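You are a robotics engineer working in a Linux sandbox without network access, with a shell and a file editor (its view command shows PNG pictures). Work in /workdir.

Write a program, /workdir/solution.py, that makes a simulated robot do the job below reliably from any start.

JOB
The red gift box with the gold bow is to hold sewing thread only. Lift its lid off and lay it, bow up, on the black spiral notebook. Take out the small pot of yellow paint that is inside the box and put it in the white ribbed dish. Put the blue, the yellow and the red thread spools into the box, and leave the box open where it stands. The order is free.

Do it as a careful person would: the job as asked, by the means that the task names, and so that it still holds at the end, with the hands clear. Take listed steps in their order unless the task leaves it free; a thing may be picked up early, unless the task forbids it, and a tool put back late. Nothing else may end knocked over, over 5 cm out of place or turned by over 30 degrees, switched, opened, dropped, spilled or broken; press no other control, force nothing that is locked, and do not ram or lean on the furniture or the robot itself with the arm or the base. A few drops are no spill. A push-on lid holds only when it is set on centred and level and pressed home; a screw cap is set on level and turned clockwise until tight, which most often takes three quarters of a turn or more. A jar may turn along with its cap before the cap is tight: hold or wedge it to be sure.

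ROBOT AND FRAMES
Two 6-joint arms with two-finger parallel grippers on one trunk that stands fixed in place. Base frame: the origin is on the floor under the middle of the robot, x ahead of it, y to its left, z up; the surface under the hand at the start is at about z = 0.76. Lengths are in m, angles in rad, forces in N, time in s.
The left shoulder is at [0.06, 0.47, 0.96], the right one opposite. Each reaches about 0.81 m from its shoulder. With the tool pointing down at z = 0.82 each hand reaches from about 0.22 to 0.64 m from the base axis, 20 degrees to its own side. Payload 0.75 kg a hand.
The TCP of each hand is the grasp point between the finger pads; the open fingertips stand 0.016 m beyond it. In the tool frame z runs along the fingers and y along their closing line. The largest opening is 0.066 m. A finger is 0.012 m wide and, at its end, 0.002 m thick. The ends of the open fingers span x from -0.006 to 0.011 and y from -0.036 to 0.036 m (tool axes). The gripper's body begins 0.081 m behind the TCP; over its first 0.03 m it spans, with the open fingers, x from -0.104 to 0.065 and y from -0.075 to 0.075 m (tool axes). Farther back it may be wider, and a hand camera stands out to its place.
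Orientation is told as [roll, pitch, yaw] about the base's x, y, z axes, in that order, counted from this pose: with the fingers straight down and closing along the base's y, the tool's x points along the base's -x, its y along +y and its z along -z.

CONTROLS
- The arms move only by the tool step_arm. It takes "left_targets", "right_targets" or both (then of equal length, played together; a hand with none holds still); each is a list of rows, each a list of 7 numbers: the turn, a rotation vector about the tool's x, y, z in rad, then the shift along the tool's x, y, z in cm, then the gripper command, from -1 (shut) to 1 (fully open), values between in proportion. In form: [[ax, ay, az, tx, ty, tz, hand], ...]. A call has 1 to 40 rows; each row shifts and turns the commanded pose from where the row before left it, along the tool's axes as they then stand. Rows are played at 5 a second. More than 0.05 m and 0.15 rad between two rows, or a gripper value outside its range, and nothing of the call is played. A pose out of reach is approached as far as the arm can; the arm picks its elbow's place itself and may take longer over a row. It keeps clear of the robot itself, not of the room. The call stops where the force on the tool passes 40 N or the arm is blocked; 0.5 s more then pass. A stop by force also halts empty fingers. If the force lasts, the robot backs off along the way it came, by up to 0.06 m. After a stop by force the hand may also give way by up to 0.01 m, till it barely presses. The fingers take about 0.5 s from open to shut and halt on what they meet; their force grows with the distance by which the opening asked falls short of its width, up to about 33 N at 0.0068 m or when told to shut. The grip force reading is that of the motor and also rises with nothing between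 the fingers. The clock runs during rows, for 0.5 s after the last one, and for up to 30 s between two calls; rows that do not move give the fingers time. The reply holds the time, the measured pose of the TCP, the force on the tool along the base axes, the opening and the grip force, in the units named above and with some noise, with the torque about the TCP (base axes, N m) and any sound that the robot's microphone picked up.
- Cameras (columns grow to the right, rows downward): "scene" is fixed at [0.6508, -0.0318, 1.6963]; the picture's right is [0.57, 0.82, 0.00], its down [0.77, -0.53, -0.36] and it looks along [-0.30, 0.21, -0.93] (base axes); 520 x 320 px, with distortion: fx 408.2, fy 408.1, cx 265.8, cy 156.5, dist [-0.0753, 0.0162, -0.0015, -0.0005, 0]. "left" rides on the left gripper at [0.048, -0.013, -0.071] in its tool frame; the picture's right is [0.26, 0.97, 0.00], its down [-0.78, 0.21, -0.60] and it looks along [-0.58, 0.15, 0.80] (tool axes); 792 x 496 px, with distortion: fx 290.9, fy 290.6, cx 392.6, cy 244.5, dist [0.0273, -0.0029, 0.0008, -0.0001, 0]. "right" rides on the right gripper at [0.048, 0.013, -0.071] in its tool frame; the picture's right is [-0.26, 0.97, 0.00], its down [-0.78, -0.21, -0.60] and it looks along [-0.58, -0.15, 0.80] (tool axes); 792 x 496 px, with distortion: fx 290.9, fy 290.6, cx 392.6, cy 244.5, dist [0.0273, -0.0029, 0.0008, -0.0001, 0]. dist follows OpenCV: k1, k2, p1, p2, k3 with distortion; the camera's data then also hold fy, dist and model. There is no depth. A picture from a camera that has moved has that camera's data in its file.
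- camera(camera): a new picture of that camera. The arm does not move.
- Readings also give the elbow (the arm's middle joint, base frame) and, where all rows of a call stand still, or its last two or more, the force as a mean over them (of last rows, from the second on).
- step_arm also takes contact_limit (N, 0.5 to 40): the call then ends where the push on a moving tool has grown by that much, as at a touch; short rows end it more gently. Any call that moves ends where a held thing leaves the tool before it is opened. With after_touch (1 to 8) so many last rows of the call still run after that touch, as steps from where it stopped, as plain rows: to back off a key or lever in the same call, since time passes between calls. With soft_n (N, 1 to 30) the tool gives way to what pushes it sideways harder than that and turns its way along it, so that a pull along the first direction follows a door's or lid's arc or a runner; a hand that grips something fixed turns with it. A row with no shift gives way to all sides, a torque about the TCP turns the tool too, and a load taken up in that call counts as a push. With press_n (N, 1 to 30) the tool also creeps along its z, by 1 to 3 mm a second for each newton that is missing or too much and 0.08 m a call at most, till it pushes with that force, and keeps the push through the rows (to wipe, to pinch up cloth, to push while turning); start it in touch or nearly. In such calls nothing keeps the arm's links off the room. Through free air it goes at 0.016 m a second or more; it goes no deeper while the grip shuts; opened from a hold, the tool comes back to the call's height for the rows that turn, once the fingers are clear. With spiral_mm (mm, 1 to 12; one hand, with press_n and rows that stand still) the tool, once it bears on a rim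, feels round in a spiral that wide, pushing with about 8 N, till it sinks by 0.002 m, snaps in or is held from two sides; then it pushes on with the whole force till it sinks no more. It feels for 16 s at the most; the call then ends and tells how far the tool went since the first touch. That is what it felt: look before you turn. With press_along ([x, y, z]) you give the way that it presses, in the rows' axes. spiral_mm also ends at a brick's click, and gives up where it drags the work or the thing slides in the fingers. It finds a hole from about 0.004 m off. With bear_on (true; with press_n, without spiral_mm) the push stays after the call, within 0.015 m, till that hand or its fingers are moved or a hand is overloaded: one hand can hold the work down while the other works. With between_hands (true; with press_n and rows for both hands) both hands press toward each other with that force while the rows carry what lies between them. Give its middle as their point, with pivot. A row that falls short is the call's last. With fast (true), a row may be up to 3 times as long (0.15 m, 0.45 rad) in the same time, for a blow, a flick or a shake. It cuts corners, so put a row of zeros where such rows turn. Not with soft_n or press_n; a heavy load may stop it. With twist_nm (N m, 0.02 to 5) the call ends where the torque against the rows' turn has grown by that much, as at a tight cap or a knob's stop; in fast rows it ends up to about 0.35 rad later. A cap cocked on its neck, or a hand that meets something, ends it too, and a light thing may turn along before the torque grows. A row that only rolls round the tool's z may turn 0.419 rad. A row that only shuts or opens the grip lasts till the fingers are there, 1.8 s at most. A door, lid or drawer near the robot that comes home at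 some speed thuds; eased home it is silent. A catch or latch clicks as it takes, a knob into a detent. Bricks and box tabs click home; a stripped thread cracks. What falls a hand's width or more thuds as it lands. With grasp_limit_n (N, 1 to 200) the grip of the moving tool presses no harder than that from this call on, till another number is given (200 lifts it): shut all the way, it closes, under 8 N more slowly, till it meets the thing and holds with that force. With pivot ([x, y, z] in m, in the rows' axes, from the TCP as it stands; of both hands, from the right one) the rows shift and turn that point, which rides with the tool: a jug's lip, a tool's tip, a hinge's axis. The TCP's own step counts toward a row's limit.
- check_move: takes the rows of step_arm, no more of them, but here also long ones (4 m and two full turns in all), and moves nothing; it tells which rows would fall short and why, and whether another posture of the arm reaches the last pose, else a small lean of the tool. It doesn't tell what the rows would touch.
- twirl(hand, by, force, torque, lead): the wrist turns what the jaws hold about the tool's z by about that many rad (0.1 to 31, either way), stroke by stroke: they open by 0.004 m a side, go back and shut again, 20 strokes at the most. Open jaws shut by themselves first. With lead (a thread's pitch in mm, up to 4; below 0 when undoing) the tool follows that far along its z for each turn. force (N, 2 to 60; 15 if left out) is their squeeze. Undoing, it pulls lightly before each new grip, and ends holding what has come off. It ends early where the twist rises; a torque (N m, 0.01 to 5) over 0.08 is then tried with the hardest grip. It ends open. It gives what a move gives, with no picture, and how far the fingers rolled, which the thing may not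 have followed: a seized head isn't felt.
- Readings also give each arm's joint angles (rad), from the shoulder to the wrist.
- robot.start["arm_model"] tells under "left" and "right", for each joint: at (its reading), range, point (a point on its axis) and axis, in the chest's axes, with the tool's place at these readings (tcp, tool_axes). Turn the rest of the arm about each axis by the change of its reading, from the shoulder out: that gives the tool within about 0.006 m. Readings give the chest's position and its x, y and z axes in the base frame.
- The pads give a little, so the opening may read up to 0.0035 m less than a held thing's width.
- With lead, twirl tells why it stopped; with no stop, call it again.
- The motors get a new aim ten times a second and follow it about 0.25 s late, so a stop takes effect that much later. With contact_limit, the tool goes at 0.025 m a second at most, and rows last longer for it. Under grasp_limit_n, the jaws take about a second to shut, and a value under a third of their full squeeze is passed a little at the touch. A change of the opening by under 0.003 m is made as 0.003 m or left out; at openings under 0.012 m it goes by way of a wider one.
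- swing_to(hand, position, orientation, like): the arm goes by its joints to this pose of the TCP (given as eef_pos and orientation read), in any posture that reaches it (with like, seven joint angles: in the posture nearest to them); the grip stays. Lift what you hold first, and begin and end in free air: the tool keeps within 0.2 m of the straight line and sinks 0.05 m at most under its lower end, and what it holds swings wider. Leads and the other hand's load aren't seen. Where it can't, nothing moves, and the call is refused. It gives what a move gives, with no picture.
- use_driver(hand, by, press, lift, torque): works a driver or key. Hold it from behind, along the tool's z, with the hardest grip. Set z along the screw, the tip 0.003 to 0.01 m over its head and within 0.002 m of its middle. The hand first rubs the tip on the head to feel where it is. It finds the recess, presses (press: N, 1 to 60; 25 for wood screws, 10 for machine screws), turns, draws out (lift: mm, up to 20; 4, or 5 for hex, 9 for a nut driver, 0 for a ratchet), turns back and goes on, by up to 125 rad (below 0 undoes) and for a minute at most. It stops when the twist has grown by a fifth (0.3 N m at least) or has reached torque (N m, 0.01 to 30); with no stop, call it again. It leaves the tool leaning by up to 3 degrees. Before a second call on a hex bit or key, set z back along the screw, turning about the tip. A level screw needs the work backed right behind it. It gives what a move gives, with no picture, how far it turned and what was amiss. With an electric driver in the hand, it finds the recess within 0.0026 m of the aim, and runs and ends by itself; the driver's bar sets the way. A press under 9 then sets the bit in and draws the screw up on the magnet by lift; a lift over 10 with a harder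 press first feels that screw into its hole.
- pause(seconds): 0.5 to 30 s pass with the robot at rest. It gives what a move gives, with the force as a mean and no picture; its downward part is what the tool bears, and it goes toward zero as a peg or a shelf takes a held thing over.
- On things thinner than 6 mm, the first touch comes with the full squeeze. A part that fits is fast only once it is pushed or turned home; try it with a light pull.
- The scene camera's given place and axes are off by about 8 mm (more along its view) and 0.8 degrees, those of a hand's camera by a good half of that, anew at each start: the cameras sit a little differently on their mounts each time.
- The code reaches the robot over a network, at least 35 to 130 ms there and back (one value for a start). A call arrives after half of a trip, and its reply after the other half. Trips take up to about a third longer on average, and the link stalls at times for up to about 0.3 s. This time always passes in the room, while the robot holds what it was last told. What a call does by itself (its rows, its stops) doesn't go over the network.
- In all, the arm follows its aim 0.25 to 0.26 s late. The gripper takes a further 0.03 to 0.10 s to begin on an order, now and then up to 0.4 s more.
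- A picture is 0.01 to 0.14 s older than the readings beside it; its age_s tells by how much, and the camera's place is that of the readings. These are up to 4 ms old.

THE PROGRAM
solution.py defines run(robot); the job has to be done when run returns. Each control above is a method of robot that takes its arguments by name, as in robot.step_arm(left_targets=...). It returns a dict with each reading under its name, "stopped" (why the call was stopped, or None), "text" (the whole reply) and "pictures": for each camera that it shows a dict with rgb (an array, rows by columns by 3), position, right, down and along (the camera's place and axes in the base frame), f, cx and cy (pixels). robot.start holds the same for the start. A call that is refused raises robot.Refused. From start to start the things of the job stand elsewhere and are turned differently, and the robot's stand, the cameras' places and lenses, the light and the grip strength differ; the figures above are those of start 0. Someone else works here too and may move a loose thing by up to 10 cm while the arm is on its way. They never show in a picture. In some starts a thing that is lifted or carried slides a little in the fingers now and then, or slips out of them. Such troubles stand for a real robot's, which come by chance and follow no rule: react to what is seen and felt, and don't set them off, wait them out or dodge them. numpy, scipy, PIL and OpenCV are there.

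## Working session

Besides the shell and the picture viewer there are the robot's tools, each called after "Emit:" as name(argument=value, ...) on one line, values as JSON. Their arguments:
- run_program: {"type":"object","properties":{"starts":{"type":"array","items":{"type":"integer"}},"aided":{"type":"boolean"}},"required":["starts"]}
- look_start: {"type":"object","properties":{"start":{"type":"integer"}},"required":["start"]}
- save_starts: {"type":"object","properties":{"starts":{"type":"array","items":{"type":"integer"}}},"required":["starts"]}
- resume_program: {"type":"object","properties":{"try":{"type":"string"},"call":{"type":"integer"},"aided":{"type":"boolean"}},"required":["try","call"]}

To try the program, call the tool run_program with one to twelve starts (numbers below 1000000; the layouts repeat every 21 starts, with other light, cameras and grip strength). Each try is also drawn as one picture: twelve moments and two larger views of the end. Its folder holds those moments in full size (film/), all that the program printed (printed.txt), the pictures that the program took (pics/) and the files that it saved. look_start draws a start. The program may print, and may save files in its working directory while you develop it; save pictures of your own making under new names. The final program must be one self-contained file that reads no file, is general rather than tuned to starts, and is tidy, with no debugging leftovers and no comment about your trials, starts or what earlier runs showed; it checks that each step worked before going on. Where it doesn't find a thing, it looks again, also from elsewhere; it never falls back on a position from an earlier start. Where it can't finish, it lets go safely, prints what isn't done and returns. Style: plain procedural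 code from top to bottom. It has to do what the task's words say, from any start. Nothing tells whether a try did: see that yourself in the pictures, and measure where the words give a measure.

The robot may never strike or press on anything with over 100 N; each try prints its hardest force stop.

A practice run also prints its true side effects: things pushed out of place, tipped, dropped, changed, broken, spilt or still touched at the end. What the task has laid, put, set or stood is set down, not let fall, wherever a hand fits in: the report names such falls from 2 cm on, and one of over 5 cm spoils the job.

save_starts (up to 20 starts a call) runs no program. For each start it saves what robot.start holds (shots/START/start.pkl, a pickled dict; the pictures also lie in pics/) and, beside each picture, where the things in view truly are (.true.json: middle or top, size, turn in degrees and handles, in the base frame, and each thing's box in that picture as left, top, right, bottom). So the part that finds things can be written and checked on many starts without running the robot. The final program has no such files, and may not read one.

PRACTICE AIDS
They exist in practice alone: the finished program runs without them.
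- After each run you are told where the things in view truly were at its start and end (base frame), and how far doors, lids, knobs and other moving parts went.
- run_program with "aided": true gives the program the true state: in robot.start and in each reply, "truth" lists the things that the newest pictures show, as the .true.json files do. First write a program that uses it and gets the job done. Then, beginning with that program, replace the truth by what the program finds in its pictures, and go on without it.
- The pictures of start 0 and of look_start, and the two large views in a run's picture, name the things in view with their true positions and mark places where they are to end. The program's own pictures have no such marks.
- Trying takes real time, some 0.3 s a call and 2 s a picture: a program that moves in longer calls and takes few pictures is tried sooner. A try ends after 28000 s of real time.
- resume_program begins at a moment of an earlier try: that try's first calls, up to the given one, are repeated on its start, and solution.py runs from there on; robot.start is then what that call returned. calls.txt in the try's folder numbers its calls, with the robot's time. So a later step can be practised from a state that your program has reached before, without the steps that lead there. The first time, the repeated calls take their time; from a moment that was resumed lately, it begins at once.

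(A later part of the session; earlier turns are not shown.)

Emit:
run_program(starts=[74,75,76,77], aided=true)

```text
start 74: the program ran to its end; ended at 715 s after 486 calls; force stops 0; side effects: none; picture: runs/019_start74/film.png
truly, at the start (base frame, m): box lid middle [0.5, 0.1, 0.857], turned -90.0 degrees; sketchbook middle [0.393, 0.323, 0.766], turned -102.0 degrees; bead dish top [0.55, -0.04, 0.768], turned -90.0 degrees; thread spool middle [0.333, 0.007, 0.781], turned 55.0 degrees; thread spool middle [0.374, -0.092, 0.781], turned -115.0 degrees; thread spool middle [0.25, -0.035, 0.781], turned 32.0 degrees; moss bag middle [0.339, -0.25, 0.77]; bead dish middle [0.55, -0.04, 0.783], turned -90.0 degrees; spare gift box middle [0.5, 0.1, 0.808], turned -90.0 degrees; display base middle [0.55, -0.135, 0.766], turned -90.0 degrees
truly, at the end (base frame, m): box lid middle [0.394, 0.323, 0.799], turned -103.0 degrees; sketchbook middle [0.393, 0.323, 0.766], turned -102.0 degrees; yellow paint pot middle [0.549, -0.04, 0.789], turned -122.0 degrees; bead dish top [0.55, -0.04, 0.768], turned -90.0 degrees; thread spool middle [0.499, 0.108, 0.785], turned 24.0 degrees; spare box top [0.499, 0.1, 0.764], turned -92.0 degrees; thread spool middle [0.539, 0.099, 0.785], turned -57.0 degrees; thread spool middle [0.499, 0.061, 0.785], turned 10.0 degrees; moss bag middle [0.339, -0.25, 0.77]; silicone finger cap middle [0.548, 0.408, 0.767], turned 161.0 degrees; silicone finger cap middle [0.6, 0.423, 0.767], turned -137.0 degrees; paint rag middle [0.608, -0.367, 0.761], its own corners [[0.498, -0.274, 0.761], [0.513, -0.471, 0.761], [0.711, -0.457, 0.761], [0.696, -0.26, 0.761]], 100% lying open
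truly, parts that move: doll head turns from 0 (shut) to 90 (open) degrees: 0 at the start, 0 to 0 on the way, 0 at the end; glue gun trigger turns from 0 (shut) to 17 (open) degrees: -0 at the start, -0 to -0 on the way, -0 at the end; glue gun switch slides from 0 (shut) to 8 (open) mm: 8 at the start, 8 to 8 on the way, 8 at the end; loaded glue stick slides from 0 (shut) to 110 (open) mm: 0 at the start, 0 to 0 on the way, 0 at the end; doll right arm turns from 0 (shut) to 60 (open) degrees: -0 at the start, -0 to -0 on the way, -0 at the end
le: the lid is not where it was.
[130] MADE-UP SLIP pot [0.502 0.096 0.848]
[130] Trouble: the left arm stopped: the held thing left the tool.
[206] MADE-UP SLIP blue spool [0.333 0.002 0.838]
[206] Trouble: the left arm stopped: the held thing left the tool.
[237] MADE-UP SLIP yellow spool [ 0.373 -0.096  0.849]
[237] Trouble: the left arm stopped: the held thing left the tool.
[272] MADE-UP SLIP red spool [ 0.248 -0.04   0.844]
[272] Trouble: the left arm stopped: the held thing left the tool.

start 75: the program ran to its end; ended at 774 s after 522 calls; force stops 0; side effects: none; picture: runs/019_start75/film.png
truly, at the start (base frame, m): box lid middle [0.5, 0.1, 0.857], turned -90.0 degrees; sketchbook middle [0.547, 0.283, 0.766], turned -86.0 degrees; bead dish top [0.55, -0.04, 0.768], turned -90.0 degrees; thread spool middle [0.435, -0.017, 0.781], turned -34.0 degrees; thread spool middle [0.516, -0.24, 0.781], turned 17.0 degrees; thread spool middle [0.376, 0.057, 0.781], turned 67.0 degrees; moss bag middle [0.339, -0.25, 0.77]; bead dish middle [0.55, -0.04, 0.783], turned -90.0 degrees; display base middle [0.55, -0.135, 0.766], turned -90.0 degrees; spare gift box middle [0.5, 0.1,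 0.808], turned -90.0 degrees
truly, at the end (base frame, m): box lid middle [0.546, 0.286, 0.799], turned 3.0 degrees; sketchbook middle [0.547, 0.283, 0.766], turned -86.0 degrees; yellow paint pot middle [0.551, -0.039, 0.789], turned -167.0 degrees; bead dish top [0.55, -0.04, 0.768], turned -90.0 degrees; thread spool middle [0.54, 0.1, 0.785], turned 46.0 degrees; spare box top [0.5, 0.1, 0.764], turned -90.0 degrees; thread spool middle [0.5, 0.1, 0.785], turned 111.0 degrees; thread spool middle [0.499, 0.133, 0.785], turned -10.0 degrees; moss bag middle [0.339, -0.25, 0.77]; silicone finger cap middle [0.548, 0.408, 0.767], turned 161.0 degrees; silicone finger cap middle [0.6, 0.423, 0.767], turned -137.0 degrees; paint rag middle [0.608, -0.367, 0.761], its own corners [[0.498, -0.274, 0.761], [0.513, -0.471, 0.761], [0.711, -0.457, 0.761], [0.696, -0.26, 0.761]], 100% lying open
truly, parts that move: doll head turns from 0 (shut) to 90 (open) degrees: 0 at the start, 0 to 0 on the way, 0 at the end; doll right arm turns from 0 (shut) to 60 (open) degrees: -0 at the start, -0 to -0 on the way, -0 at the end; glue gun trigger turns from 0 (shut) to 17 (open) degrees: -0 at the start, -0 to -0 on the way, -0 at the end; glue gun switch slides from 0 (shut) to 8 (open) mm: 8 at the start, 8 to 8 on the way, 8 at the end; glue gun stand turns from 70 (shut) to 0 (open) degrees: 0 at the start, 0 to 0 on the way, 0 at the end; doll right leg turns from 0 (shut) to 80 (open) degrees: 0 at the start, 0 to 0 on the way, 0 at the end
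: the held thing left the tool.
[126] MADE-UP SLIP pot [0.501 0.096 0.842]
[126] Trouble: the left arm stopped: the held thing left the tool.
[203] MADE-UP SLIP blue spool [ 0.435 -0.019  0.833]
[203] Trouble: the left arm stopped: the held thing left the tool.
[237] MADE-UP SLIP yellow spool [ 0.521 -0.242  0.85 ]
[237] Trouble: the right arm stopped: the held thing left the tool.
[268] MADE-UP SLIP red spool [0.38  0.054 0.833]
[268] Trouble: the left arm stopped: the held thing left the tool.

start 76: the program ran to its end; ended at 883 s after 566 calls; force stops 0; side effects: none; picture: runs/019_start76/film.png
truly, at the start (base frame, m): box lid middle [0.5, 0.1, 0.857], turned -90.0 degrees; sketchbook middle [0.453, 0.265, 0.766], turned -95.0 degrees; bead dish top [0.55, -0.04, 0.768], turned -90.0 degrees; thread spool middle [0.349, -0.136, 0.781], turned -161.0 degrees; thread spool middle [0.485, -0.226, 0.781], turned -137.0 degrees; thread spool middle [0.301, 0.089, 0.781], turned 179.0 degrees; spare gift box middle [0.5, 0.1, 0.808], turned -90.0 degrees; moss bag middle [0.339, -0.25, 0.77]; bead dish middle [0.55, -0.04, 0.783], turned -90.0 degrees; display base middle [0.55, -0.135, 0.766], turned -90.0 degrees
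truly, at the end (base frame, m): box lid middle [0.454, 0.272, 0.799], turned -8.0 degrees; sketchbook middle [0.453, 0.265, 0.766], turned -95.0 degrees; yellow paint pot middle [0.553, -0.037, 0.789], turned -161.0 degrees; bead dish top [0.55, -0.04, 0.768], turned -90.0 degrees; thread spool middle [0.504, 0.125, 0.785], turned 177.0 degrees; spare box top [0.504, 0.103, 0.764], turned -92.0 degrees; thread spool middle [0.536, 0.101, 0.785], turned -54.0 degrees; thread spool middle [0.473, 0.103, 0.785], turned -129.0 degrees; moss bag middle [0.339, -0.25, 0.77]; silicone finger cap middle [0.548, 0.407, 0.767], turned 161.0 degrees; silicone finger cap middle [0.6, 0.423, 0.767], turned -137.0 degrees; paint rag middle [0.608, -0.367, 0.761], its own corners [[0.498, -0.274, 0.761], [0.513, -0.471, 0.761], [0.711, -0.457, 0.761], [0.696, -0.26, 0.761]], 100% lying open
truly, parts that move: doll head turns from 0 (shut) to 90 (open) degrees: 0 at the start, 0 to 0 on the way, 0 at the end; glue gun trigger turns from 0 (shut) to 17 (open) degrees: -0 at the start, -0 to -0 on the way, -0 at the end; glue gun switch slides from 0 (shut) to 8 (open) mm: 8 at the start, 8 to 8 on the way, 8 at the end; glue gun stand turns from 70 (shut) to 0 (open) degrees: 0 at the start, 0 to 0 on the way, 0 at the end; doll right arm turns from 0 (shut) to 60 (open) degrees: -0 at the start, -0 to -0 on the way, -0 at the end; doll left arm turns from 0 (shut) to 60 (open) degrees: -0 at the start, -0 to -0 on the way, -0 at the end; loaded glue stick slides from 0 (shut) to 110 (open) mm: 0 at the start, 0 to 0 on the way, 0 at the end
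: the lid is not where it was.
[132] MADE-UP SLIP pot [0.509 0.098 0.839]
[132] Trouble: the left arm stopped: the held thing left the tool.
[211] MADE-UP SLIP blue spool [ 0.354 -0.137  0.838]
[211] Trouble: the right arm stopped: the held thing left the tool.
[243] MADE-UP SLIP yellow spool [ 0.491 -0.23   0.84 ]
[243] Trouble: the right arm stopped: the held thing left the tool.
[274] MADE-UP SLIP red spool [0.308 0.084 0.833]
[274] Trouble: the left arm stopped: the held thing left the tool.

start 77: the program ran to its end; ended at 842 s after 560 calls; force stops 0; side effects: none; picture: runs/019_start77/film.png
truly, at the start (base frame, m): box lid middle [0.5, 0.1, 0.857], turned -90.0 degrees; sketchbook middle [0.5, 0.29, 0.766], turned -90.0 degrees; bead dish top [0.55, -0.04, 0.768], turned -90.0 degrees; thread spool middle [0.358, -0.129, 0.781], turned 71.0 degrees; thread spool middle [0.436, -0.166, 0.781], turned -121.0 degrees; thread spool middle [0.289, 0.0, 0.781], turned -96.0 degrees; moss bag middle [0.339, -0.25, 0.77]; spare gift box middle [0.5, 0.1, 0.808], turned -90.0 degrees; bead dish middle [0.55, -0.04, 0.783], turned -90.0 degrees; display base middle [0.55, -0.135, 0.766], turned -90.0 degrees
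truly, at the end (base frame, m): box lid middle [0.499, 0.288, 0.799], turned -2.0 degrees; sketchbook middle [0.5, 0.29, 0.766], turned -90.0 degrees; yellow paint pot middle [0.553, -0.039, 0.789], turned 178.0 degrees; bead dish top [0.55, -0.04, 0.768], turned -90.0 degrees; thread spool middle [0.519, 0.103, 0.785], turned 117.0 degrees; spare box top [0.497, 0.101, 0.764], turned -90.0 degrees; thread spool middle [0.482, 0.096, 0.785], turned -20.0 degrees; thread spool middle [0.496, 0.132, 0.785], turned -121.0 degrees; moss bag middle [0.339, -0.25, 0.77]; silicone finger cap middle [0.548, 0.408, 0.767], turned 161.0 degrees; silicone finger cap middle [0.6, 0.423, 0.767], turned -137.0 degrees; paint rag middle [0.608, -0.367, 0.761], its own corners [[0.498, -0.274, 0.761], [0.513, -0.471, 0.761], [0.711, -0.457, 0.761], [0.696, -0.26, 0.761]], 100% lying open; spare gift box middle [0.497, 0.101, 0.808], turned -90.0 degrees
truly, parts that move: doll head turns from 0 (shut) to 90 (open) degrees: 0 at the start, 0 to 0 on the way, 0 at the end; glue gun trigger turns from 0 (shut) to 17 (open) degrees: -0 at the start, -0 to -0 on the way, -0 at the end; glue gun switch slides from 0 (shut) to 8 (open) mm: 8 at the start, 8 to 8 on the way, 8 at the end; glue gun stand turns from 70 (shut) to 0 (open) degrees: 0 at the start, 0 to 0 on the way, 0 at the end; doll right arm turns from 0 (shut) to 60 (open) degrees: -0 at the start, -0 to -0 on the way, -0 at the end
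e held thing left the tool.
[123] MADE-UP SLIP pot [0.494 0.101 0.845]
[123] Trouble: the left arm stopped: the held thing left the tool.
[199] MADE-UP SLIP blue spool [ 0.352 -0.124  0.84 ]
[199] Trouble: the right arm stopped: the held thing left the tool.
[230] MADE-UP SLIP yellow spool [ 0.43  -0.162  0.842]
[230] Trouble: the right arm stopped: the held thing left the tool.
[262] MADE-UP SLIP red spool [ 0.283 -0.001  0.833]
[262] Trouble: the left arm stopped: the held thing left the tool.
```

```bash
cd /workdir; python dev/sum.py runs/019_* | grep -v "SLIP\|left the tool"; for s in 74 76 77; do grep -A14 "SLIP lid" runs/019_start$s/notes.txt | cut -c1-120; done
```

```text
019_start74 legs 6 | grasp xy 2.3 z -2.7..1.4 | place xy 2.1 z 0.3..3.6 | surveys 1
     [-1] PLAN {'pot': -0.017, 'blue spool': -0.03, 'lid': -0.037, 'yellow spool': -0.03, 'red spool': -0.038} {}
     [60] Trouble: the lid is not where it was.
019_start75 legs 7 | grasp xy 2.1 z -2.8..1.2 | place xy 1.1 z 0.3..4.2 | surveys 1
     load 301 pot [-1. -0. 12.] rot 0 0.15 0.69
     [-1] PLAN {'pot': -0.038, 'blue spool': -0.033, 'lid': -0.02, 'yellow spool': -0.042, 'red spool': -0.021} {}
019_start76 legs 8 | grasp xy 2.8 z -3.1..0.7 | place xy 2.5 z 0.1..3.3 | surveys 1
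     [-1] PLAN {'pot': -0.022, 'blue spool': -0.031, 'lid': -0.036, 'yellow spool': -0.023, 'red spool': -0.017} {}
     [60] Trouble: the lid is not where it was.
019_start77 legs 8 | grasp xy 2.2 z -1.5..1.4 | place xy 3.3 z 0.4..5.5 | surveys 1
     load 434 yellow spool [-1.   1.5 -1. ] rot 0 0.55 0.38
     [-1] PLAN {'pot': -0.036, 'blue spool': -0.033, 'lid': -0.03, 'yellow spool': -0.028, 'red spool': -0.015} {}
glance {'lid': [0.33, 0.36, 0.66], 'pot': [0.67, 0.68, 0.68], 'spool': [0.52, 0.54, 0.54], 'dish': [0.69, 0.7, 0.7], 'box': [0.77, 0.77, 0.79]}
search {'lid/far': [0.75, 0.75], 'spool/far': [0.68, 0.7], 'notebook/far': [0.79, 0.8], 'dish/far': [0.81, 0.81], 'lid': [0.68, 0.69], 'notebook': [0.56, 0.76], 'box': [0.89, 0.9], 'pot': [0.69, 0.69], 'spool': [0.63, 0.64], 'dish': [0.98, 0.99]}
[50] MADE-UP SLIP lid [0.498 0.094 0.931]
[50]  . stopped the held thing left the tool reach 0.573
[50] Trouble: the left arm stopped: the held thing left the tool.
[58]  . search lid 0 3 [0.497  0.0909 0.863 ] tilt 5 sure 0.69
[58]  . plan lid left home 0.004 tilt 15 hold 0.0270
[60]  . glance lid [-2.   5.3 -0.9] sure 0.33
[60] Trouble: the lid is not where it was.
[66]  . search lid 0 3 [0.4969 0.0919 0.8582] tilt 11 sure 0.78
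[66]  . plan lid left home 0.004 tilt 27 hold 0.0270
[68]  . glance lid [-0.1  0.4 -0.2] sure 0.80
[76]  . glance lid [ 0.9 -0.4 -0.2] sure 0.74
[80]  . at grasp [ 0.4 -0.3  0.7] [-0.  -0.1  0.1]
[81]  . width 0.0152
[85]  . load lid [-1.   1.5 -0. ] [ 0.  0. -0.] sure 0.57 -> 0.56 w 0.0152
[88]  . load lid [ 0.  0. -1.] [ 0. -0.  0.] sure 0.55 -> 0.53 w 0.0152
[50] MADE-UP SLIP lid [0.507 0.094 0.927]
[50]  . stopped the held thing left the tool reach 0.571
[50] Trouble: the left arm stopped: the held thing left the tool.
[58]  . search lid 0 3 [0.5088 0.0902 0.8628] tilt 6 sure 0.68
[58]  . plan lid left home 0.004 tilt 15 hold 0.0270
[60]  . glance lid [-0.5  0.9 -0.3] sure 0.36
[60] Trouble: the lid is not where it was.
[66]  . search lid 0 3 [0.5083 0.0913 0.8576] tilt 10 sure 0.77
[66]  . plan lid left home 0.004 tilt 30 hold 0.0270
[68]  . glance lid [ 0.1 -0.3 -0.3] sure 0.80
[76]  . glance lid [ 0.7 -0.5 -0.3] sure 0.74
[80]  . at grasp [-0.5  0.5  0.6] [-0.2  0.4 -0. ]
[81]  . width 0.0152
[85]  . load lid [-0.  0. -2.] [-0.  0. -0.] sure 0.52 -> 0.55 w 0.0152
[88]  . load lid [ 1.1  0.  -2. ] [ 0.   2.3 -0. ] sure 0.40 -> 0.51 w 0.0152
[48] MADE-UP SLIP lid [0.494 0.101 0.928]
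[48]  . stopped the held thing left the tool reach 0.569
[48] Trouble: the left arm stopped: the held thing left the tool.
[56]  . search lid 0 3 [0.493  0.1007 0.8447] tilt 3 sure 0.76
[56]  . plan lid left home 0.004 tilt 6 hold 0.0270
[58]  . glance lid [-1.   1.3 -0.1] sure 0.73
[65]  . glance lid [-0.1 -0.1 -0.4] sure 0.69
[69]  . at grasp [0.1 2.1 0.4] [ 0.3 -0.1  0.1]
[70]  . width 0.0156
[75]  . load lid [-2.1 -1.5 -0.1] [ 0.  -2.3  0. ] sure 0.61 -> 0.58 w 0.0156
[78]  . load lid [-0.  -1.5 -0. ] [-0.  0.  0.] sure 0.40 -> 0.33 w 0.0156
[85]  . at place [ 0.5 -1.9  2.4] [-0.5 -0.1  0. ] True
[96]  . search notebook 1 3 [0.4917 0.2895 0.7634] tilt 0 sure 0.84
[96]  . search lid 1 3 [0.4908 0.2883 0.7856] tilt 1 sure 0.82
[102]  . search box 1 3 [0.4889 0.1018 0.807 ] tilt 0 sure 0.91
```

```bash
cd /workdir; grep -B8 -A6 "^\[301\]" runs/019_start75/notes.txt | cut -c1-130; cat dev/hist.py; grep -B3 -A5 "^\[434\]" runs/019_start77/notes.txt | cut -c1-130
```

```text
[268]  . stopped the held thing left the tool reach 0.529
[268] Trouble: the left arm stopped: the held thing left the tool.
[279]  . search red spool 0 3 [0.3762 0.0538 0.7809] tilt 0 sure 0.67
[279]  . plan pot right home 0.004 tilt 24 hold 0.0160
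[283]  . glance pot [-0.6 -0.7 -0. ] sure 0.79
[291]  . glance pot [ 0.2  0.8 -0.1] sure 0.79
[295]  . at grasp [-0.3 -0.2  0.8] [-0.1  0.2 -0.2]
[296]  . width 0.0402
[301]  . load pot [-1. -0. 12.] [ 0.  0. -0.] sure 0.15 -> 0.69 w 0.0396
[306]  . load pot [-2.1  0.   1.9] [-0.  -2.3 -0. ] sure 0.71 -> 0.75 w 0.0396
[306]  . glance dish [ 0.5  0.6 -0. ] sure 0.70
[313]  . at place [0.7 0.3 1.6] [-0.1 -0.4 -0. ] True
[326]  . search dish 1 3 [ 0.5502 -0.0434  0.7823] tilt 0 sure 0.99
[326]  . search pot 1 3 [ 0.5515 -0.0432  0.7896] tilt 0 sure 0.85
[326]  . plan blue spool left home 0.004 tilt 15 hold 0.0080
"""when did the static things move"""
import sys,pickle,numpy as np
for run in sys.argv[1:]:
    L=pickle.load(open(f'/workdir/runs/{run}/log.pkl','rb')); last={}; s=run
    for i,(n,a,d) in enumerate(L):
        if n not in('camera','start'): continue
        for t in d.get('truth') or []:
            if t['name'] in('spare gift box','bead dish','sketchbook') and 'centre' in t:
                p=np.array([*t['centre'][:2],t['yaw']])
                if t['name'] in last and (np.abs(p-last[t['name']][1])[:2].max()>0.0015 or abs(p[2]-last[t['name']][1][2])>1.5):
                    s+=f"\n   {t['name']} between {last[t['name']][0]} and {i}: {np.round((p-last[t['name']][1])*[1000,1000,1])}"
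                last[t['name']]=(i,p)
    print(s)
[426]  . at grasp [ 1.  -0.8 -0.8] [-0.2 -0.2  0.4]
[427]  . width 0.0219
[432]  . load yellow spool [-0. -0.  0.] [-0.  0. -0.] sure 0.61 -> 0.61 w 0.0219
[434]  . load yellow spool [-1.   1.5 -1. ] [-0.  0.  0.] sure 0.55 -> 0.38 w 0.0216
[440]  . at place [0.2 0.1 1.6] [-0.2 -0.2  0.2] False
[452]  . search yellow spool 1 3 [0.3519 0.0015 0.7801] tilt 0 sure 0.83
[452]  . plan yellow spool left home 0.004 tilt -0 hold 0.0040
[455]  . glance yellow spool [ 0.3  0.1 -0. ] sure 0.65
[464]  . glance yellow spool [ 0.2 -0.1  0.1] sure 0.71
```

```bash
cd /workdir && cp -r src keep/src_019 && wc -l src/*.py && cat src/10_head.py src/20_arm.py
```

```text
  139 src/10_head.py
  209 src/20_arm.py
   87 src/30_cal.py
  345 src/40_things.py
  128 src/50_plan.py
  352 src/60_act.py
 1260 total
"""Open the red gift box, move its paint pot to the dish and put the three thread spools into it.

Both arms first calibrate themselves from their own pictures. Things are then found by laying
their known outlines over the hand cameras' pictures. Every move of a thing is planned against a
model of the hand, looked at from close up, and checked afterwards.

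Lengths are in m and angles in rad. A pose is a 4 x 4 matrix in the base frame.
"""
import itertools
from contextlib import contextmanager
from types import SimpleNamespace

import cv2
import numpy as np
from scipy.optimize import least_squares
from scipy.spatial.transform import Rotation

UP = np.array([0.0, 0.0, 1.0])
DOWN = np.diag([-1.0, 1.0, -1.0])
TABLE = 0.76
CRUISE = 0.95
WORK_AREA = ((0.18, 0.72), (-0.42, 0.55))
WIDEST = 0.066
PAD = np.array([0.003, 0.0, 0.008])
LINK = 0.306
WRIST_BEHIND_TCP = 0.2
EASY_REACH = 0.572
WRIST_REACH = 0.59
JOINTS = [0, 1, 3, 4, 5, 6]
FRICTION = np.radians([0.12, 1.25, 0.45, 0.2, 0.3, 0.15])
MOST_SLANT = 0.7
MOST_STEPS = 50
MOST_FAILURES = 6

# How sure a match has to be: to end a search, to count in an overview, in close pictures, at a glance for round things.
PLAIN, FAR_PROOF, PROOF, GLIMPSE = 0.7, 0.63, 0.53, 0.36
LAST_PLACE_CREDIT = 0.12

# How far off an arm may be: its six joints, its base's tilt and place, its camera's axes and place.
ERROR_SPREAD = np.r_[np.radians([1.2, 0.5, 0.5, 3.0, 2.0, 4.0, 0.25, 0.25]), [0.004] * 3,
                     np.radians([0.4] * 3), [0.004] * 3]

# Sections of a finger in mm: the tool's z, its least and greatest x, and its thickness along y.
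FINGER = [(15, 0, 6, 2), (8, -3, 9, 5), (2, -6, 10, 8), (-4, -8, 11, 10.5), (-10, -10, 12, 13),
          (-16, -13, 14, 15.5), (-22, -15, 16, 18), (-28, -18, 17, 21), (-34, -20, 18, 24), (-40, -22, 22, 27),
          (-46, -24, 25, 27), (-52, -26, 27, 27), (-58, -22, 22, 31), (-64, -18, 18, 31)]

# Undersides of the left hand's body and cameras in mm: from and to in the tool's x and y, and its z.
BODY = [(-21, 21, -74, 74, -70), (-38, 30, -79, 79, -84), (30, 46, -25, 0, -72), (46, 62, -25, 0, -80),
        (-114, -60, -30, 30, -94), (40, 50, -40, 40, -107), (40, 40, -30, 30, -140), (40, 40, -30, 30, -180)]

# Places, headings and tilts (degrees) of the left hand's overview; the right hand's are mirrored.
PARK = ((0.26, 0.40, 1.03), 0, 0)
SURVEY = [((0.24, 0.14, 1.03), 0, 0), ((0.30, 0.00, 1.02), 25, 0), ((0.40, 0.10, 1.00), -25, 0),
          ((0.46, 0.14, 0.98), -55, 12), ((0.40, 0.16, 0.96), -5, 28), ((0.42, 0.32, 0.96), -65, 15),
          ((0.36, 0.30, 1.02), 10, -10)]


class Trouble(Exception):
    """A step did not go as planned."""


@contextmanager
def attempt():
    """Report trouble in the steps within, and go on after them."""
    try:
        yield
    except Trouble as trouble:
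        print(f"Trouble: {trouble}.")


# ---------------------------------------------------------------- geometry

def turn(vector):
    return cv2.Rodrigues(np.asarray(vector, float))[0]


def turn_between(start, end):
    return Rotation.from_matrix(end[:3, :3] @ start[:3, :3].T).as_rotvec()


def frame(rotation=np.eye(3), position=(0.0, 0.0, 0.0)):
    pose = np.eye(4)
    pose[:3, :3], pose[:3, 3] = rotation, position
    return pose


def shifted(pose, by):
    return frame(pose[:3, :3], pose[:3, 3] + by)


def at_height(pose, height):
    return shifted(pose, (height - pose[2, 3]) * UP)


def raised(hand, by):
    """A hand's pose this much higher, on a way that is square to the fingers' closing line."""
    way = UP - hand[2, 1] * hand[:3, 1]
    return shifted(hand, by * way / way[2])


def apply(poses, points):
    return points @ np.swapaxes(poses[..., :3, :3], -1, -2) + poses[..., None, :3, 3]


def unit(vectors):
    return vectors / (np.linalg.norm(vectors, axis=-1, keepdims=True) + 1e-12)


def wrap(angle):
    return (angle + np.pi) % (2 * np.pi) - np.pi


def hand_pose(position, yaw, tilt=0.0):
    """The fingers close along a level line and point down, tilted toward the heading yaw."""
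    return frame(turn(yaw * UP) @ turn([0.0, -tilt, 0.0]) @ DOWN, position)


def tilt_of(pose):
    return np.arccos(np.clip(pose[2, 2], -1, 1))


def yaw_of(pose):
    return np.arctan2(pose[1, 0], pose[0, 0])


def grid(*axes):
    return np.stack(np.meshgrid(*axes, indexing="ij"), axis=-1).reshape(-1, len(axes))


def poses_at(places, rotations):
    """Every place with every rotation."""
    poses = np.tile(np.eye(4), (len(places), len(rotations), 1, 1))
    poses[..., :3, :3], poses[..., :3, 3] = rotations, np.asarray(places)[:, None]
    return poses.reshape(-1, 4, 4)


def spins(count):
    return np.array([turn(2 * np.pi * k / count * UP) for k in range(count)])


# ---------------------------------------------------------------- arms

def make_arm(start, name):
    model = start["arm_model"][name]
    chest = np.array(start["chest position"])
    points = np.array(model["point"])[JOINTS] + chest
    axes = Rotation.from_matrix(np.array(model["tool_axes"]).T).as_matrix()
    return SimpleNamespace(
        name=name, side=1 if name == "left" else -1, shoulder=points[1], points=points,
        axes=unit(np.array(model["axis"])[JOINTS]), at=np.array(model["at"])[JOINTS],
        home=frame(axes, model["tcp"] + chest), error=np.zeros(len(ERROR_SPREAD)),
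        cast=np.zeros(3), slack=np.zeros(6), stretch=EASY_REACH, grip=1.0, held=None, parked=False)


def kinematics(arm, joints, error=np.zeros(len(ERROR_SPREAD))):
    """The tool's pose and its Jacobian at these joint readings."""
    tilt = turn([error[6], error[7], 0.0])
    link = frame(tilt, arm.shoulder - tilt @ arm.shoulder + error[8:11])
    axes, points = [], []
    for axis, point, angle in zip(arm.axes, arm.points, joints - arm.at + error[:6]):
        axes.append(link[:3, :3] @ axis)
        points.append(link[:3, :3] @ point + link[:3, 3])
        rotation = turn(axis * angle)
        link = link @ frame(rotation, point - rotation @ point)
    tool = link @ arm.home
    return tool, np.vstack([np.cross(axes, tool[:3, 3] - points).T, np.transpose(axes)])


def joints_for(arm, pose, joints, error=np.zeros(len(ERROR_SPREAD)), free=np.ones(6)):
    """The joint readings for a pose. Where not all joints are free, the place counts more than the turn."""
    weights = np.array([1, 1, 1, 0.05, 0.05, 0.05])
    for _ in range(6):
        tool, jacobian = kinematics(arm, joints, error)
        miss = weights * np.r_[pose[:3, 3] - tool[:3, 3], turn_between(tool, pose)]
        jacobian = weights[:, None] * jacobian * free
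        step = np.linalg.solve(jacobian.T @ jacobian + 1e-7 * np.eye(6), jacobian.T @ miss)
        joints = joints + np.clip(step, -0.2, 0.2)
    return joints


def take_readings(cell, reply):
    for arm in cell.arms:
        rotation = Rotation.from_euler("xyz", reply[arm.name + "_orientation"]).as_matrix() @ DOWN
        read = frame(rotation, reply[arm.name + "_eef_pos"])
        arm.joints = joints_for(arm, read, np.array(reply[arm.name + "_joint angles"])[JOINTS])
        arm.width = reply[arm.name + "_width"]


def tool_pose(arm):
    return kinematics(arm, arm.joints, arm.error)[0]


def wrist_way(arm, poses):
    """The way from the shoulder to the wrist."""
    return poses[..., :3, 3] - WRIST_BEHIND_TCP * poses[..., :3, 2] - arm.shoulder - arm.error[8:11]


def reach_of(arm, poses):
    return np.linalg.norm(wrist_way(arm, poses), axis=-1)


def wrist_angles(arm, poses):
    """The sine of the wrist's bend down from the forearm's line, and its roll."""
    way = wrist_way(arm, poses)
    side, share = unit(np.cross(UP, way)), np.minimum(reach_of(arm, poses) / (2 * LINK), 1)[:, None]
    forearm = share * unit(way) + np.sqrt(1 - share ** 2) * np.cross(side, unit(way))
    hinge = np.cross(forearm, poses[:, :3, 2])
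    return np.sum(hinge * side, 1), np.abs(np.arctan2(*np.einsum("ni,nij->jn", hinge, poses[:, :3, :2])))


def leaned(arm, pose, pivot, stretch):
    """The pose, leaned about the pivot toward the shoulder till the wrist is no farther out than stretch."""
    step = turn(0.005 * unit(np.cross(UP, arm.shoulder - pivot)))
    for _ in range(200):
        if reach_of(arm, pose) <= stretch:
            break
        pose = frame(step, pivot - step @ pivot) @ pose
    return pose


def lean_and_yaw(arm, pose):
    """An orientation as a lean off the vertical and a yaw that the wrist reaches without unwinding."""
    across = np.cross(-UP, pose[:3, 2])
    lean = unit(across) * np.arctan2(np.linalg.norm(across), -pose[2, 2])
    level = turn(-lean) @ pose[:3, :3] @ DOWN
    dx, dy, _ = wrist_way(arm, pose)
    bearing = np.arctan2(dy, dx)
    return lean, bearing + wrap(np.arctan2(level[1, 0], level[0, 0]) - bearing)


def poses_between(arm, start, end, step):
    (lean0, yaw0), (lean1, yaw1) = lean_and_yaw(arm, start), lean_and_yaw(arm, end)
    way = end[:3, 3] - start[:3, 3]
    count = int(max(np.linalg.norm(way) / step, (np.linalg.norm(lean1 - lean0) + abs(yaw1 - yaw0)) / 0.1)) + 1
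    return [frame(turn(lean0 + t * (lean1 - lean0)) @ turn((yaw0 + t * (yaw1 - yaw0)) * UP) @ DOWN,
                  start[:3, 3] + t * way) for t in np.arange(1, count + 1) / count]


def play(cell, arm, rows):
    """Play the rows, and tell why they were stopped if they were."""
    for first in range(0, len(rows), 40):
        try:
            reply = cell.robot.step_arm(**{arm.name + "_targets": rows[first:first + 40]})
        except cell.robot.Refused as refusal:
            return str(refusal)
        take_readings(cell, reply)
        if reply["stopped"]:
            return reply["stopped"]


def still_rows(arm, count):
    return [[0.0] * 6 + [arm.grip]] * count


def joint_path(arm, end, step):
    """The joints on the straight way to a pose. The sticky shoulder is spared a small reversal."""
    poses = [leaned(arm, pose, pose[:3, 3], arm.stretch) for pose in poses_between(arm, tool_pose(arm), end, step)]
    for free in (np.ones(6), np.array([1, 0, 1, 1, 1, 1])):
        path = [arm.joints]
        for pose in poses:
            path.append(joints_for(arm, pose, path[-1], arm.error, free))
        shoulder = np.array(path)[:, 1] - arm.joints[1]
        if shoulder[-1] * arm.slack[1] > 0 or np.abs(shoulder).max() > 0.012:
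            break
    return path


def move(cell, arm, end, step=0.025, rest=1):
    """Go straight to a true pose. A joint that reverses gets the slack of its friction added."""
    arm.parked = False
    for _ in range(4):
        path, rows = joint_path(arm, end, step), []
        aim = kinematics(arm, arm.joints + arm.slack)[0]
        for before, joints in zip(path, path[1:]):
            arm.slack = np.clip(arm.slack + 6 * (joints - before), -FRICTION, FRICTION)
            last, aim = aim, kinematics(arm, joints + arm.slack)[0]
            change = np.linalg.inv(last) @ aim
            rotation, shift = Rotation.from_matrix(change[:3, :3]).as_rotvec(), change[:3, 3]
            parts = int(max(np.linalg.norm(rotation) / 0.145, np.linalg.norm(shift) / 0.048)) + 1
            rows += [[*(rotation / parts).tolist(), *(100 * shift / parts).tolist(), arm.grip]] * parts
        stopped = play(cell, arm, rows + still_rows(arm, rest))
        if not stopped:
            return
        arm.slack = np.zeros(6)
        print(' . stopped', stopped[:150], 'reach %.3f' % reach_of(arm, tool_pose(arm)))  # DEV
        # In a nearly stretched arm the joints' friction alone can read as the force that stops a call.
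        if "force" not in stopped or reach_of(arm, tool_pose(arm)) < EASY_REACH + 0.003:
            break
    raise Trouble(f"the {arm.name} arm stopped: {stopped}")


def grip_for(width):
    return float(np.clip(2 * width / WIDEST - 1, -1, 1))


def set_opening(cell, arm, width):
    arm.grip = grip_for(width)
    play(cell, arm, still_rows(arm, 3))


def rise(cell, arm, height):
    """Go up, at first in short steps that keep the hand on its line."""
    start = clear = tool_pose(arm)
    for by in (0.008, 0.022, 0.04):
        if start[2, 3] + by < min(height, CRUISE - 0.02):
            clear = raised(start, by)
            move(cell, arm, clear, step=0.008)
    if start[2, 3] < height - 0.005:
        move(cell, arm, at_height(clear, height))


def lower(cell, arm, pose):
    """Go down to the pose in steps, till there or till something bears the hand. Tell how far above it ends."""
    def above():
        return tool_pose(arm)[2, 3] - pose[2, 3]

    behind = 0.0
    for height in (0.045, 0.025, 0.012, 0.005, 0.001, 0.0):
        if above() > height + 0.0015:
            move(cell, arm, raised(pose, height), step=0.012)
            behind = behind + above() - height if above() - height > 0.003 else 0.0
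            if behind > 0.013:
                break
    return above()


def overview_pose(arm, place, heading, tilt):
    return hand_pose(np.multiply(place, [1, arm.side, 1]), arm.side * np.radians(heading), np.radians(tilt))


def park(cell, arm):
    if not arm.parked:
        rise(cell, arm, CRUISE)
        arm.stretch = EASY_REACH
        move(cell, arm, overview_pose(arm, *PARK), step=0.04)
        arm.parked = True


def travel(cell, arm, end, height=CRUISE, stretch=EASY_REACH):
    """Have the other arm make room, and go to the pose over everything."""
    park(cell, cell.arms[arm.side > 0])
    rise(cell, arm, height)
    arm.stretch = max(stretch, EASY_REACH)
    step = 0.025 if arm.held else 0.04
    if end[2, 3] < height - 0.005:
        move(cell, arm, at_height(end, height), step)
    move(cell, arm, end, step, rest=4)
```

```bash
cd /workdir && cat src/30_cal.py; cat build.sh dev/mk.sh dev/trouble.py dev/wrap.py
```

```text
# ---------------------------------------------------------------- pictures and calibration

def take_view(cell, arm):
    """A picture of the arm's camera, freed of lens distortion."""
    picture = cell.robot.camera(camera=arm.name)["pictures"][arm.name]
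    lens = np.array([[picture["f"], 0, picture["cx"]], [0, picture.get("fy", picture["f"]), picture["cy"]], [0, 0, 1]])
    axes = Rotation.from_matrix(np.transpose([picture["right"], picture["down"], picture["along"]])).as_matrix()
    rgb = cv2.undistort(np.ascontiguousarray(picture["rgb"]), lens, np.array(picture.get("dist", [0] * 5), float))
    mount = np.linalg.inv(kinematics(arm, arm.joints)[0]) @ frame(axes, picture["position"])
    return SimpleNamespace(arm=arm, rgb=rgb, lens=lens, joints=arm.joints, width=arm.width, mount=mount)


def camera_pose(view, error):
    mount = frame(turn(error[11:14]) @ view.mount[:3, :3], view.mount[:3, 3] + error[14:17])
    return kinematics(view.arm, view.joints, error)[0] @ mount


def colour_cast(views):
    """The tint that the mostly grey room has in these pictures, as logarithms."""
    colours = np.concatenate([view.rgb[::8, ::8].reshape(-1, 3) for view in views]).astype(float)
    colours = np.log(colours[(colours.min(1) > 50) & (colours.max(1) < 250)])
    return np.median(colours - colours.mean(1, keepdims=True), axis=0)


def features(view):
    grey = cv2.cvtColor(view.rgb, cv2.COLOR_RGB2GRAY)
    grey = np.clip(grey * (160 / max(np.percentile(grey, 80), 1)), 0, 255).astype(np.uint8)
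    fingers = cv2.morphologyEx((grey < 45).astype(np.uint8), cv2.MORPH_OPEN, np.ones((15, 15), np.uint8))
    free = 1 - cv2.dilate(fingers, np.ones((9, 9), np.uint8))
    spots, codes = cv2.SIFT_create(1500, contrastThreshold=0.015).detectAndCompute(grey, free)
    if len(spots) < 2:
        return np.zeros((0, 3)), np.zeros((0, 128))
    rays = np.array([[*spot.pt, 1.0] for spot in spots]) @ np.linalg.inv(view.lens).T
    return rays, np.sqrt(codes / codes.sum(1, keepdims=True))


def shared_rays(first, second):
    """The rays of the features that two pictures share."""
    if min(len(first[0]), len(second[0])) < 15:
        return np.zeros((0, 2, 3))
    apart = np.sqrt(np.maximum(2 - 2 * first[1] @ second[1].T, 0))
    nearest, two = apart.argmin(1), np.partition(apart, 1, axis=1)
    sure = (two[:, 0] < 0.8 * two[:, 1]) & (apart.argmin(0)[nearest] == np.arange(len(nearest)))
    pairs = np.stack([first[0][sure], second[0][nearest[sure]]], axis=1)
    if len(pairs) < 15:
        return pairs[:0]
    good = cv2.findEssentialMat(pairs[:, 0, :2].copy(), pairs[:, 1, :2].copy(), np.eye(3),
                                cv2.USAC_MAGSAC, 0.999, 0.004)[1]
    return pairs[good[:, 0] > 0] if good is not None and good.sum() >= 12 else pairs[:0]


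def calibrate(cell, views):
    """Find the arms' errors with which the rays of shared features meet; tell how many then do."""
    found = [features(view) for view in views]
    links, rays = [], []
    for i, j in itertools.combinations(range(len(views)), 2):
        pairs = cell.random.permutation(shared_rays(found[i], found[j]))[:80]
        links += [(i, j)] * len(pairs)
        rays += list(pairs)
    if not links:
        return 0
    links, rays = np.array(links), np.array(rays)

    def errors(scaled):
        return dict(zip((arm.name for arm in cell.arms), scaled.reshape(2, -1) * ERROR_SPREAD))

    def pixels_off(scaled):
        cameras = np.array([camera_pose(view, errors(scaled)[view.arm.name]) for view in views])[links]
        ways = np.einsum("nkij,nkj->nki", cameras[:, :, :3, :3], rays)
        normals = np.cross(ways[:, ::-1], (cameras[:, 0, :3, 3] - cameras[:, 1, :3, 3])[:, None])
        slopes = np.einsum("nkji,nkj->nki", cameras[:, :, :3, :2], normals)
        return views[0].lens[0, 0] * np.sum(ways[:, 0] * normals[:, 0], 1) / np.linalg.norm(slopes, axis=(1, 2))

    def residuals(scaled, soft):
        off = pixels_off(scaled)
        return np.r_[np.sign(off) * np.sqrt(np.log1p((off / soft) ** 2)), scaled]

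    scaled = np.zeros(2 * len(ERROR_SPREAD))
    for soft in (12.0, 4.0, 1.5, 0.6):
        scaled = least_squares(residuals, scaled, args=(soft,), max_nfev=10).x
    for arm in cell.arms:
        arm.error = errors(scaled)[arm.name]
    met = links[np.abs(pixels_off(scaled)) < 1.0]
    owners = np.array([view.arm.side for view in views])[met].sum(1)
    return min(np.sum(owners == kind) for kind in (-2, 0, 2))
#!/bin/bash
cd /workdir
if [ "$1" = final ]; then cat src/*.py | grep -v '# DEV$' > solution.py; else cat src/*.py dev/wrap.py > solution.py; fi
python -c "compile(open('solution.py').read(),'s','exec')"
#!/bin/bash
# mk.sh "drops expr" "shifts expr"
cd /workdir; ./build.sh; cat dev/trouble.py >> solution.py
echo "_DROPS = lambda rng: $1" >> solution.py; echo "_SHIFTS = lambda rng: $2" >> solution.py


# ================= made-up troubles (development only) =================
import zlib as _zlib
_PLAN = {}
def _setup(robot):
    rng = np.random.default_rng(_zlib.crc32(np.ascontiguousarray(robot.start['pictures']['scene']['rgb']).tobytes()))
    _PLAN['rng'] = rng
    _PLAN['drop'] = dict(_DROPS(rng)); _PLAN['shift'] = dict(_SHIFTS(rng))
    print('PLAN', _PLAN['drop'], _PLAN['shift'])
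_play = play
def play(cell, arm, rows):
    th = arm.held
    if not th: _PLAN['z0'] = tool_pose(arm)[2, 3]
    if th and _PLAN['drop'].get(th.name, 0) < 0 and tool_pose(arm)[2, 3] - _PLAN['z0'] > -_PLAN['drop'][th.name]:
        _PLAN['drop'].pop(th.name)
        _play(cell, arm, [r[:6] + [grip_for(arm.width + 0.008)] for r in rows[:3]] + still_rows(arm, 3))
        print('MADE-UP SLIP', th.name, np.round(tool_pose(arm)[:3, 3], 3))
        return 'the held thing left the tool'
    if th and _PLAN['drop'].get(th.name, 0) > 0 and len(rows) > 6 and tool_pose(arm)[2, 3] > 0.83:
        ways = np.cumsum(np.array(rows)[:, 3:6] @ tool_pose(arm)[:3, :3].T, 0)
        if np.hypot(*ways[-1, :2]) > 8:
            share = _PLAN['drop'].pop(th.name); k = min(max(1, int(share * (len(rows) - 3))), len(rows) - 3)
            opened = [r[:6] + [grip_for(arm.width + 0.012)] for r in rows[k:k + 3]]
            _play(cell, arm, rows[:k] + opened + still_rows(arm, 3))
            print('MADE-UP DROP', th.name, np.round(tool_pose(arm)[:3, 3], 3))
            return 'the held thing left the tool'
    return _play(cell, arm, rows)
_fetch = fetch
def fetch(cell, thing):
    for one in (thing, thing.home):
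        if one.name in _PLAN['shift'] and not (one.name == 'box' and thing.name == 'lid'):
            size = _PLAN['shift'].pop(one.name)
            for _ in range(200):
                by = size * circle(1, _PLAN['rng'].uniform(0, 7))[0]; pose = shifted(one.pose, by)
                box = cell.things['box']; box.known = one.name != 'lid'
                free = room_at(cell, one, apply(pose, hull_points(one))).min() > 0.003; box.known = True
                if free and 0.25 < pose[0, 3] < 0.58:
                    if one.name == 'lid': box.pose = shifted(box.pose, by)
                    one.pose = pose; print('MADE-UP SHIFT', one.name, np.round(by, 3)); break
    _fetch(cell, thing)
_run2 = run
def run(robot):
    _setup(robot); _run2(robot)


# ================= development wrapper =================
import pickle as _pickle, time as _time, traceback as _tb
_LOG = []
def _keep(name, args, r):
    d = {k: v for k, v in r.items() if k != 'pictures'}
    d['pictures'] = {c: {k: v for k, v in p.items() if k != 'rgb'} for c, p in (r.get('pictures') or {}).items()}
    _LOG.append((name, args, d))
class _Robot:
    def __init__(s, r):
        s.r = r; s.start = r.start; s.Refused = r.Refused; _keep('start', {}, r.start)
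    def __getattr__(s, name):
        def f(**kw):
            r = getattr(s.r, name)(**kw); _keep(name, kw, r); return r
        return f
_run = run
_print = print
_LINES = []
def print(*a, **k):
    _LINES.append(f'[{len(_LOG)-1}] ' + ' '.join(map(str, a)))
_FITS = []; _CELL = []
_take_view = take_view
def take_view(cell, arm):
    v = _take_view(cell, arm); v.call = len(_LOG) - 1; _CELL[:] = [cell]; return v
def _hook(f, kind):
    def g(cell, thing, pose, views, *a):
        r = f(cell, thing, pose, views, *a)
        _FITS.append(dict(at=len(_LOG) - 1, name=thing.name, start=pose, pose=r, calls=[v.call for v in views], held=any(x.held is thing for x in cell.arms),
                          errors=[x.error.copy() for x in cell.arms], grasp=thing.grasp))
        return r
    return g
refine = _hook(refine, 'refine')
def run(robot):
    try:
        _run(_Robot(robot))
    except BaseException:
        _LINES.append(_tb.format_exc()); _print(_tb.format_exc()[-600:]); raise
    finally:
        _pickle.dump(_LOG, open('log.pkl', 'wb')); _pickle.dump(_FITS, open('fits.pkl', 'wb'))
        open('notes.txt', 'w').write('\n'.join(_LINES) + '\n')
        _print('\n'.join(l for l in _LINES if ' . ' not in l)[-500:])
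```

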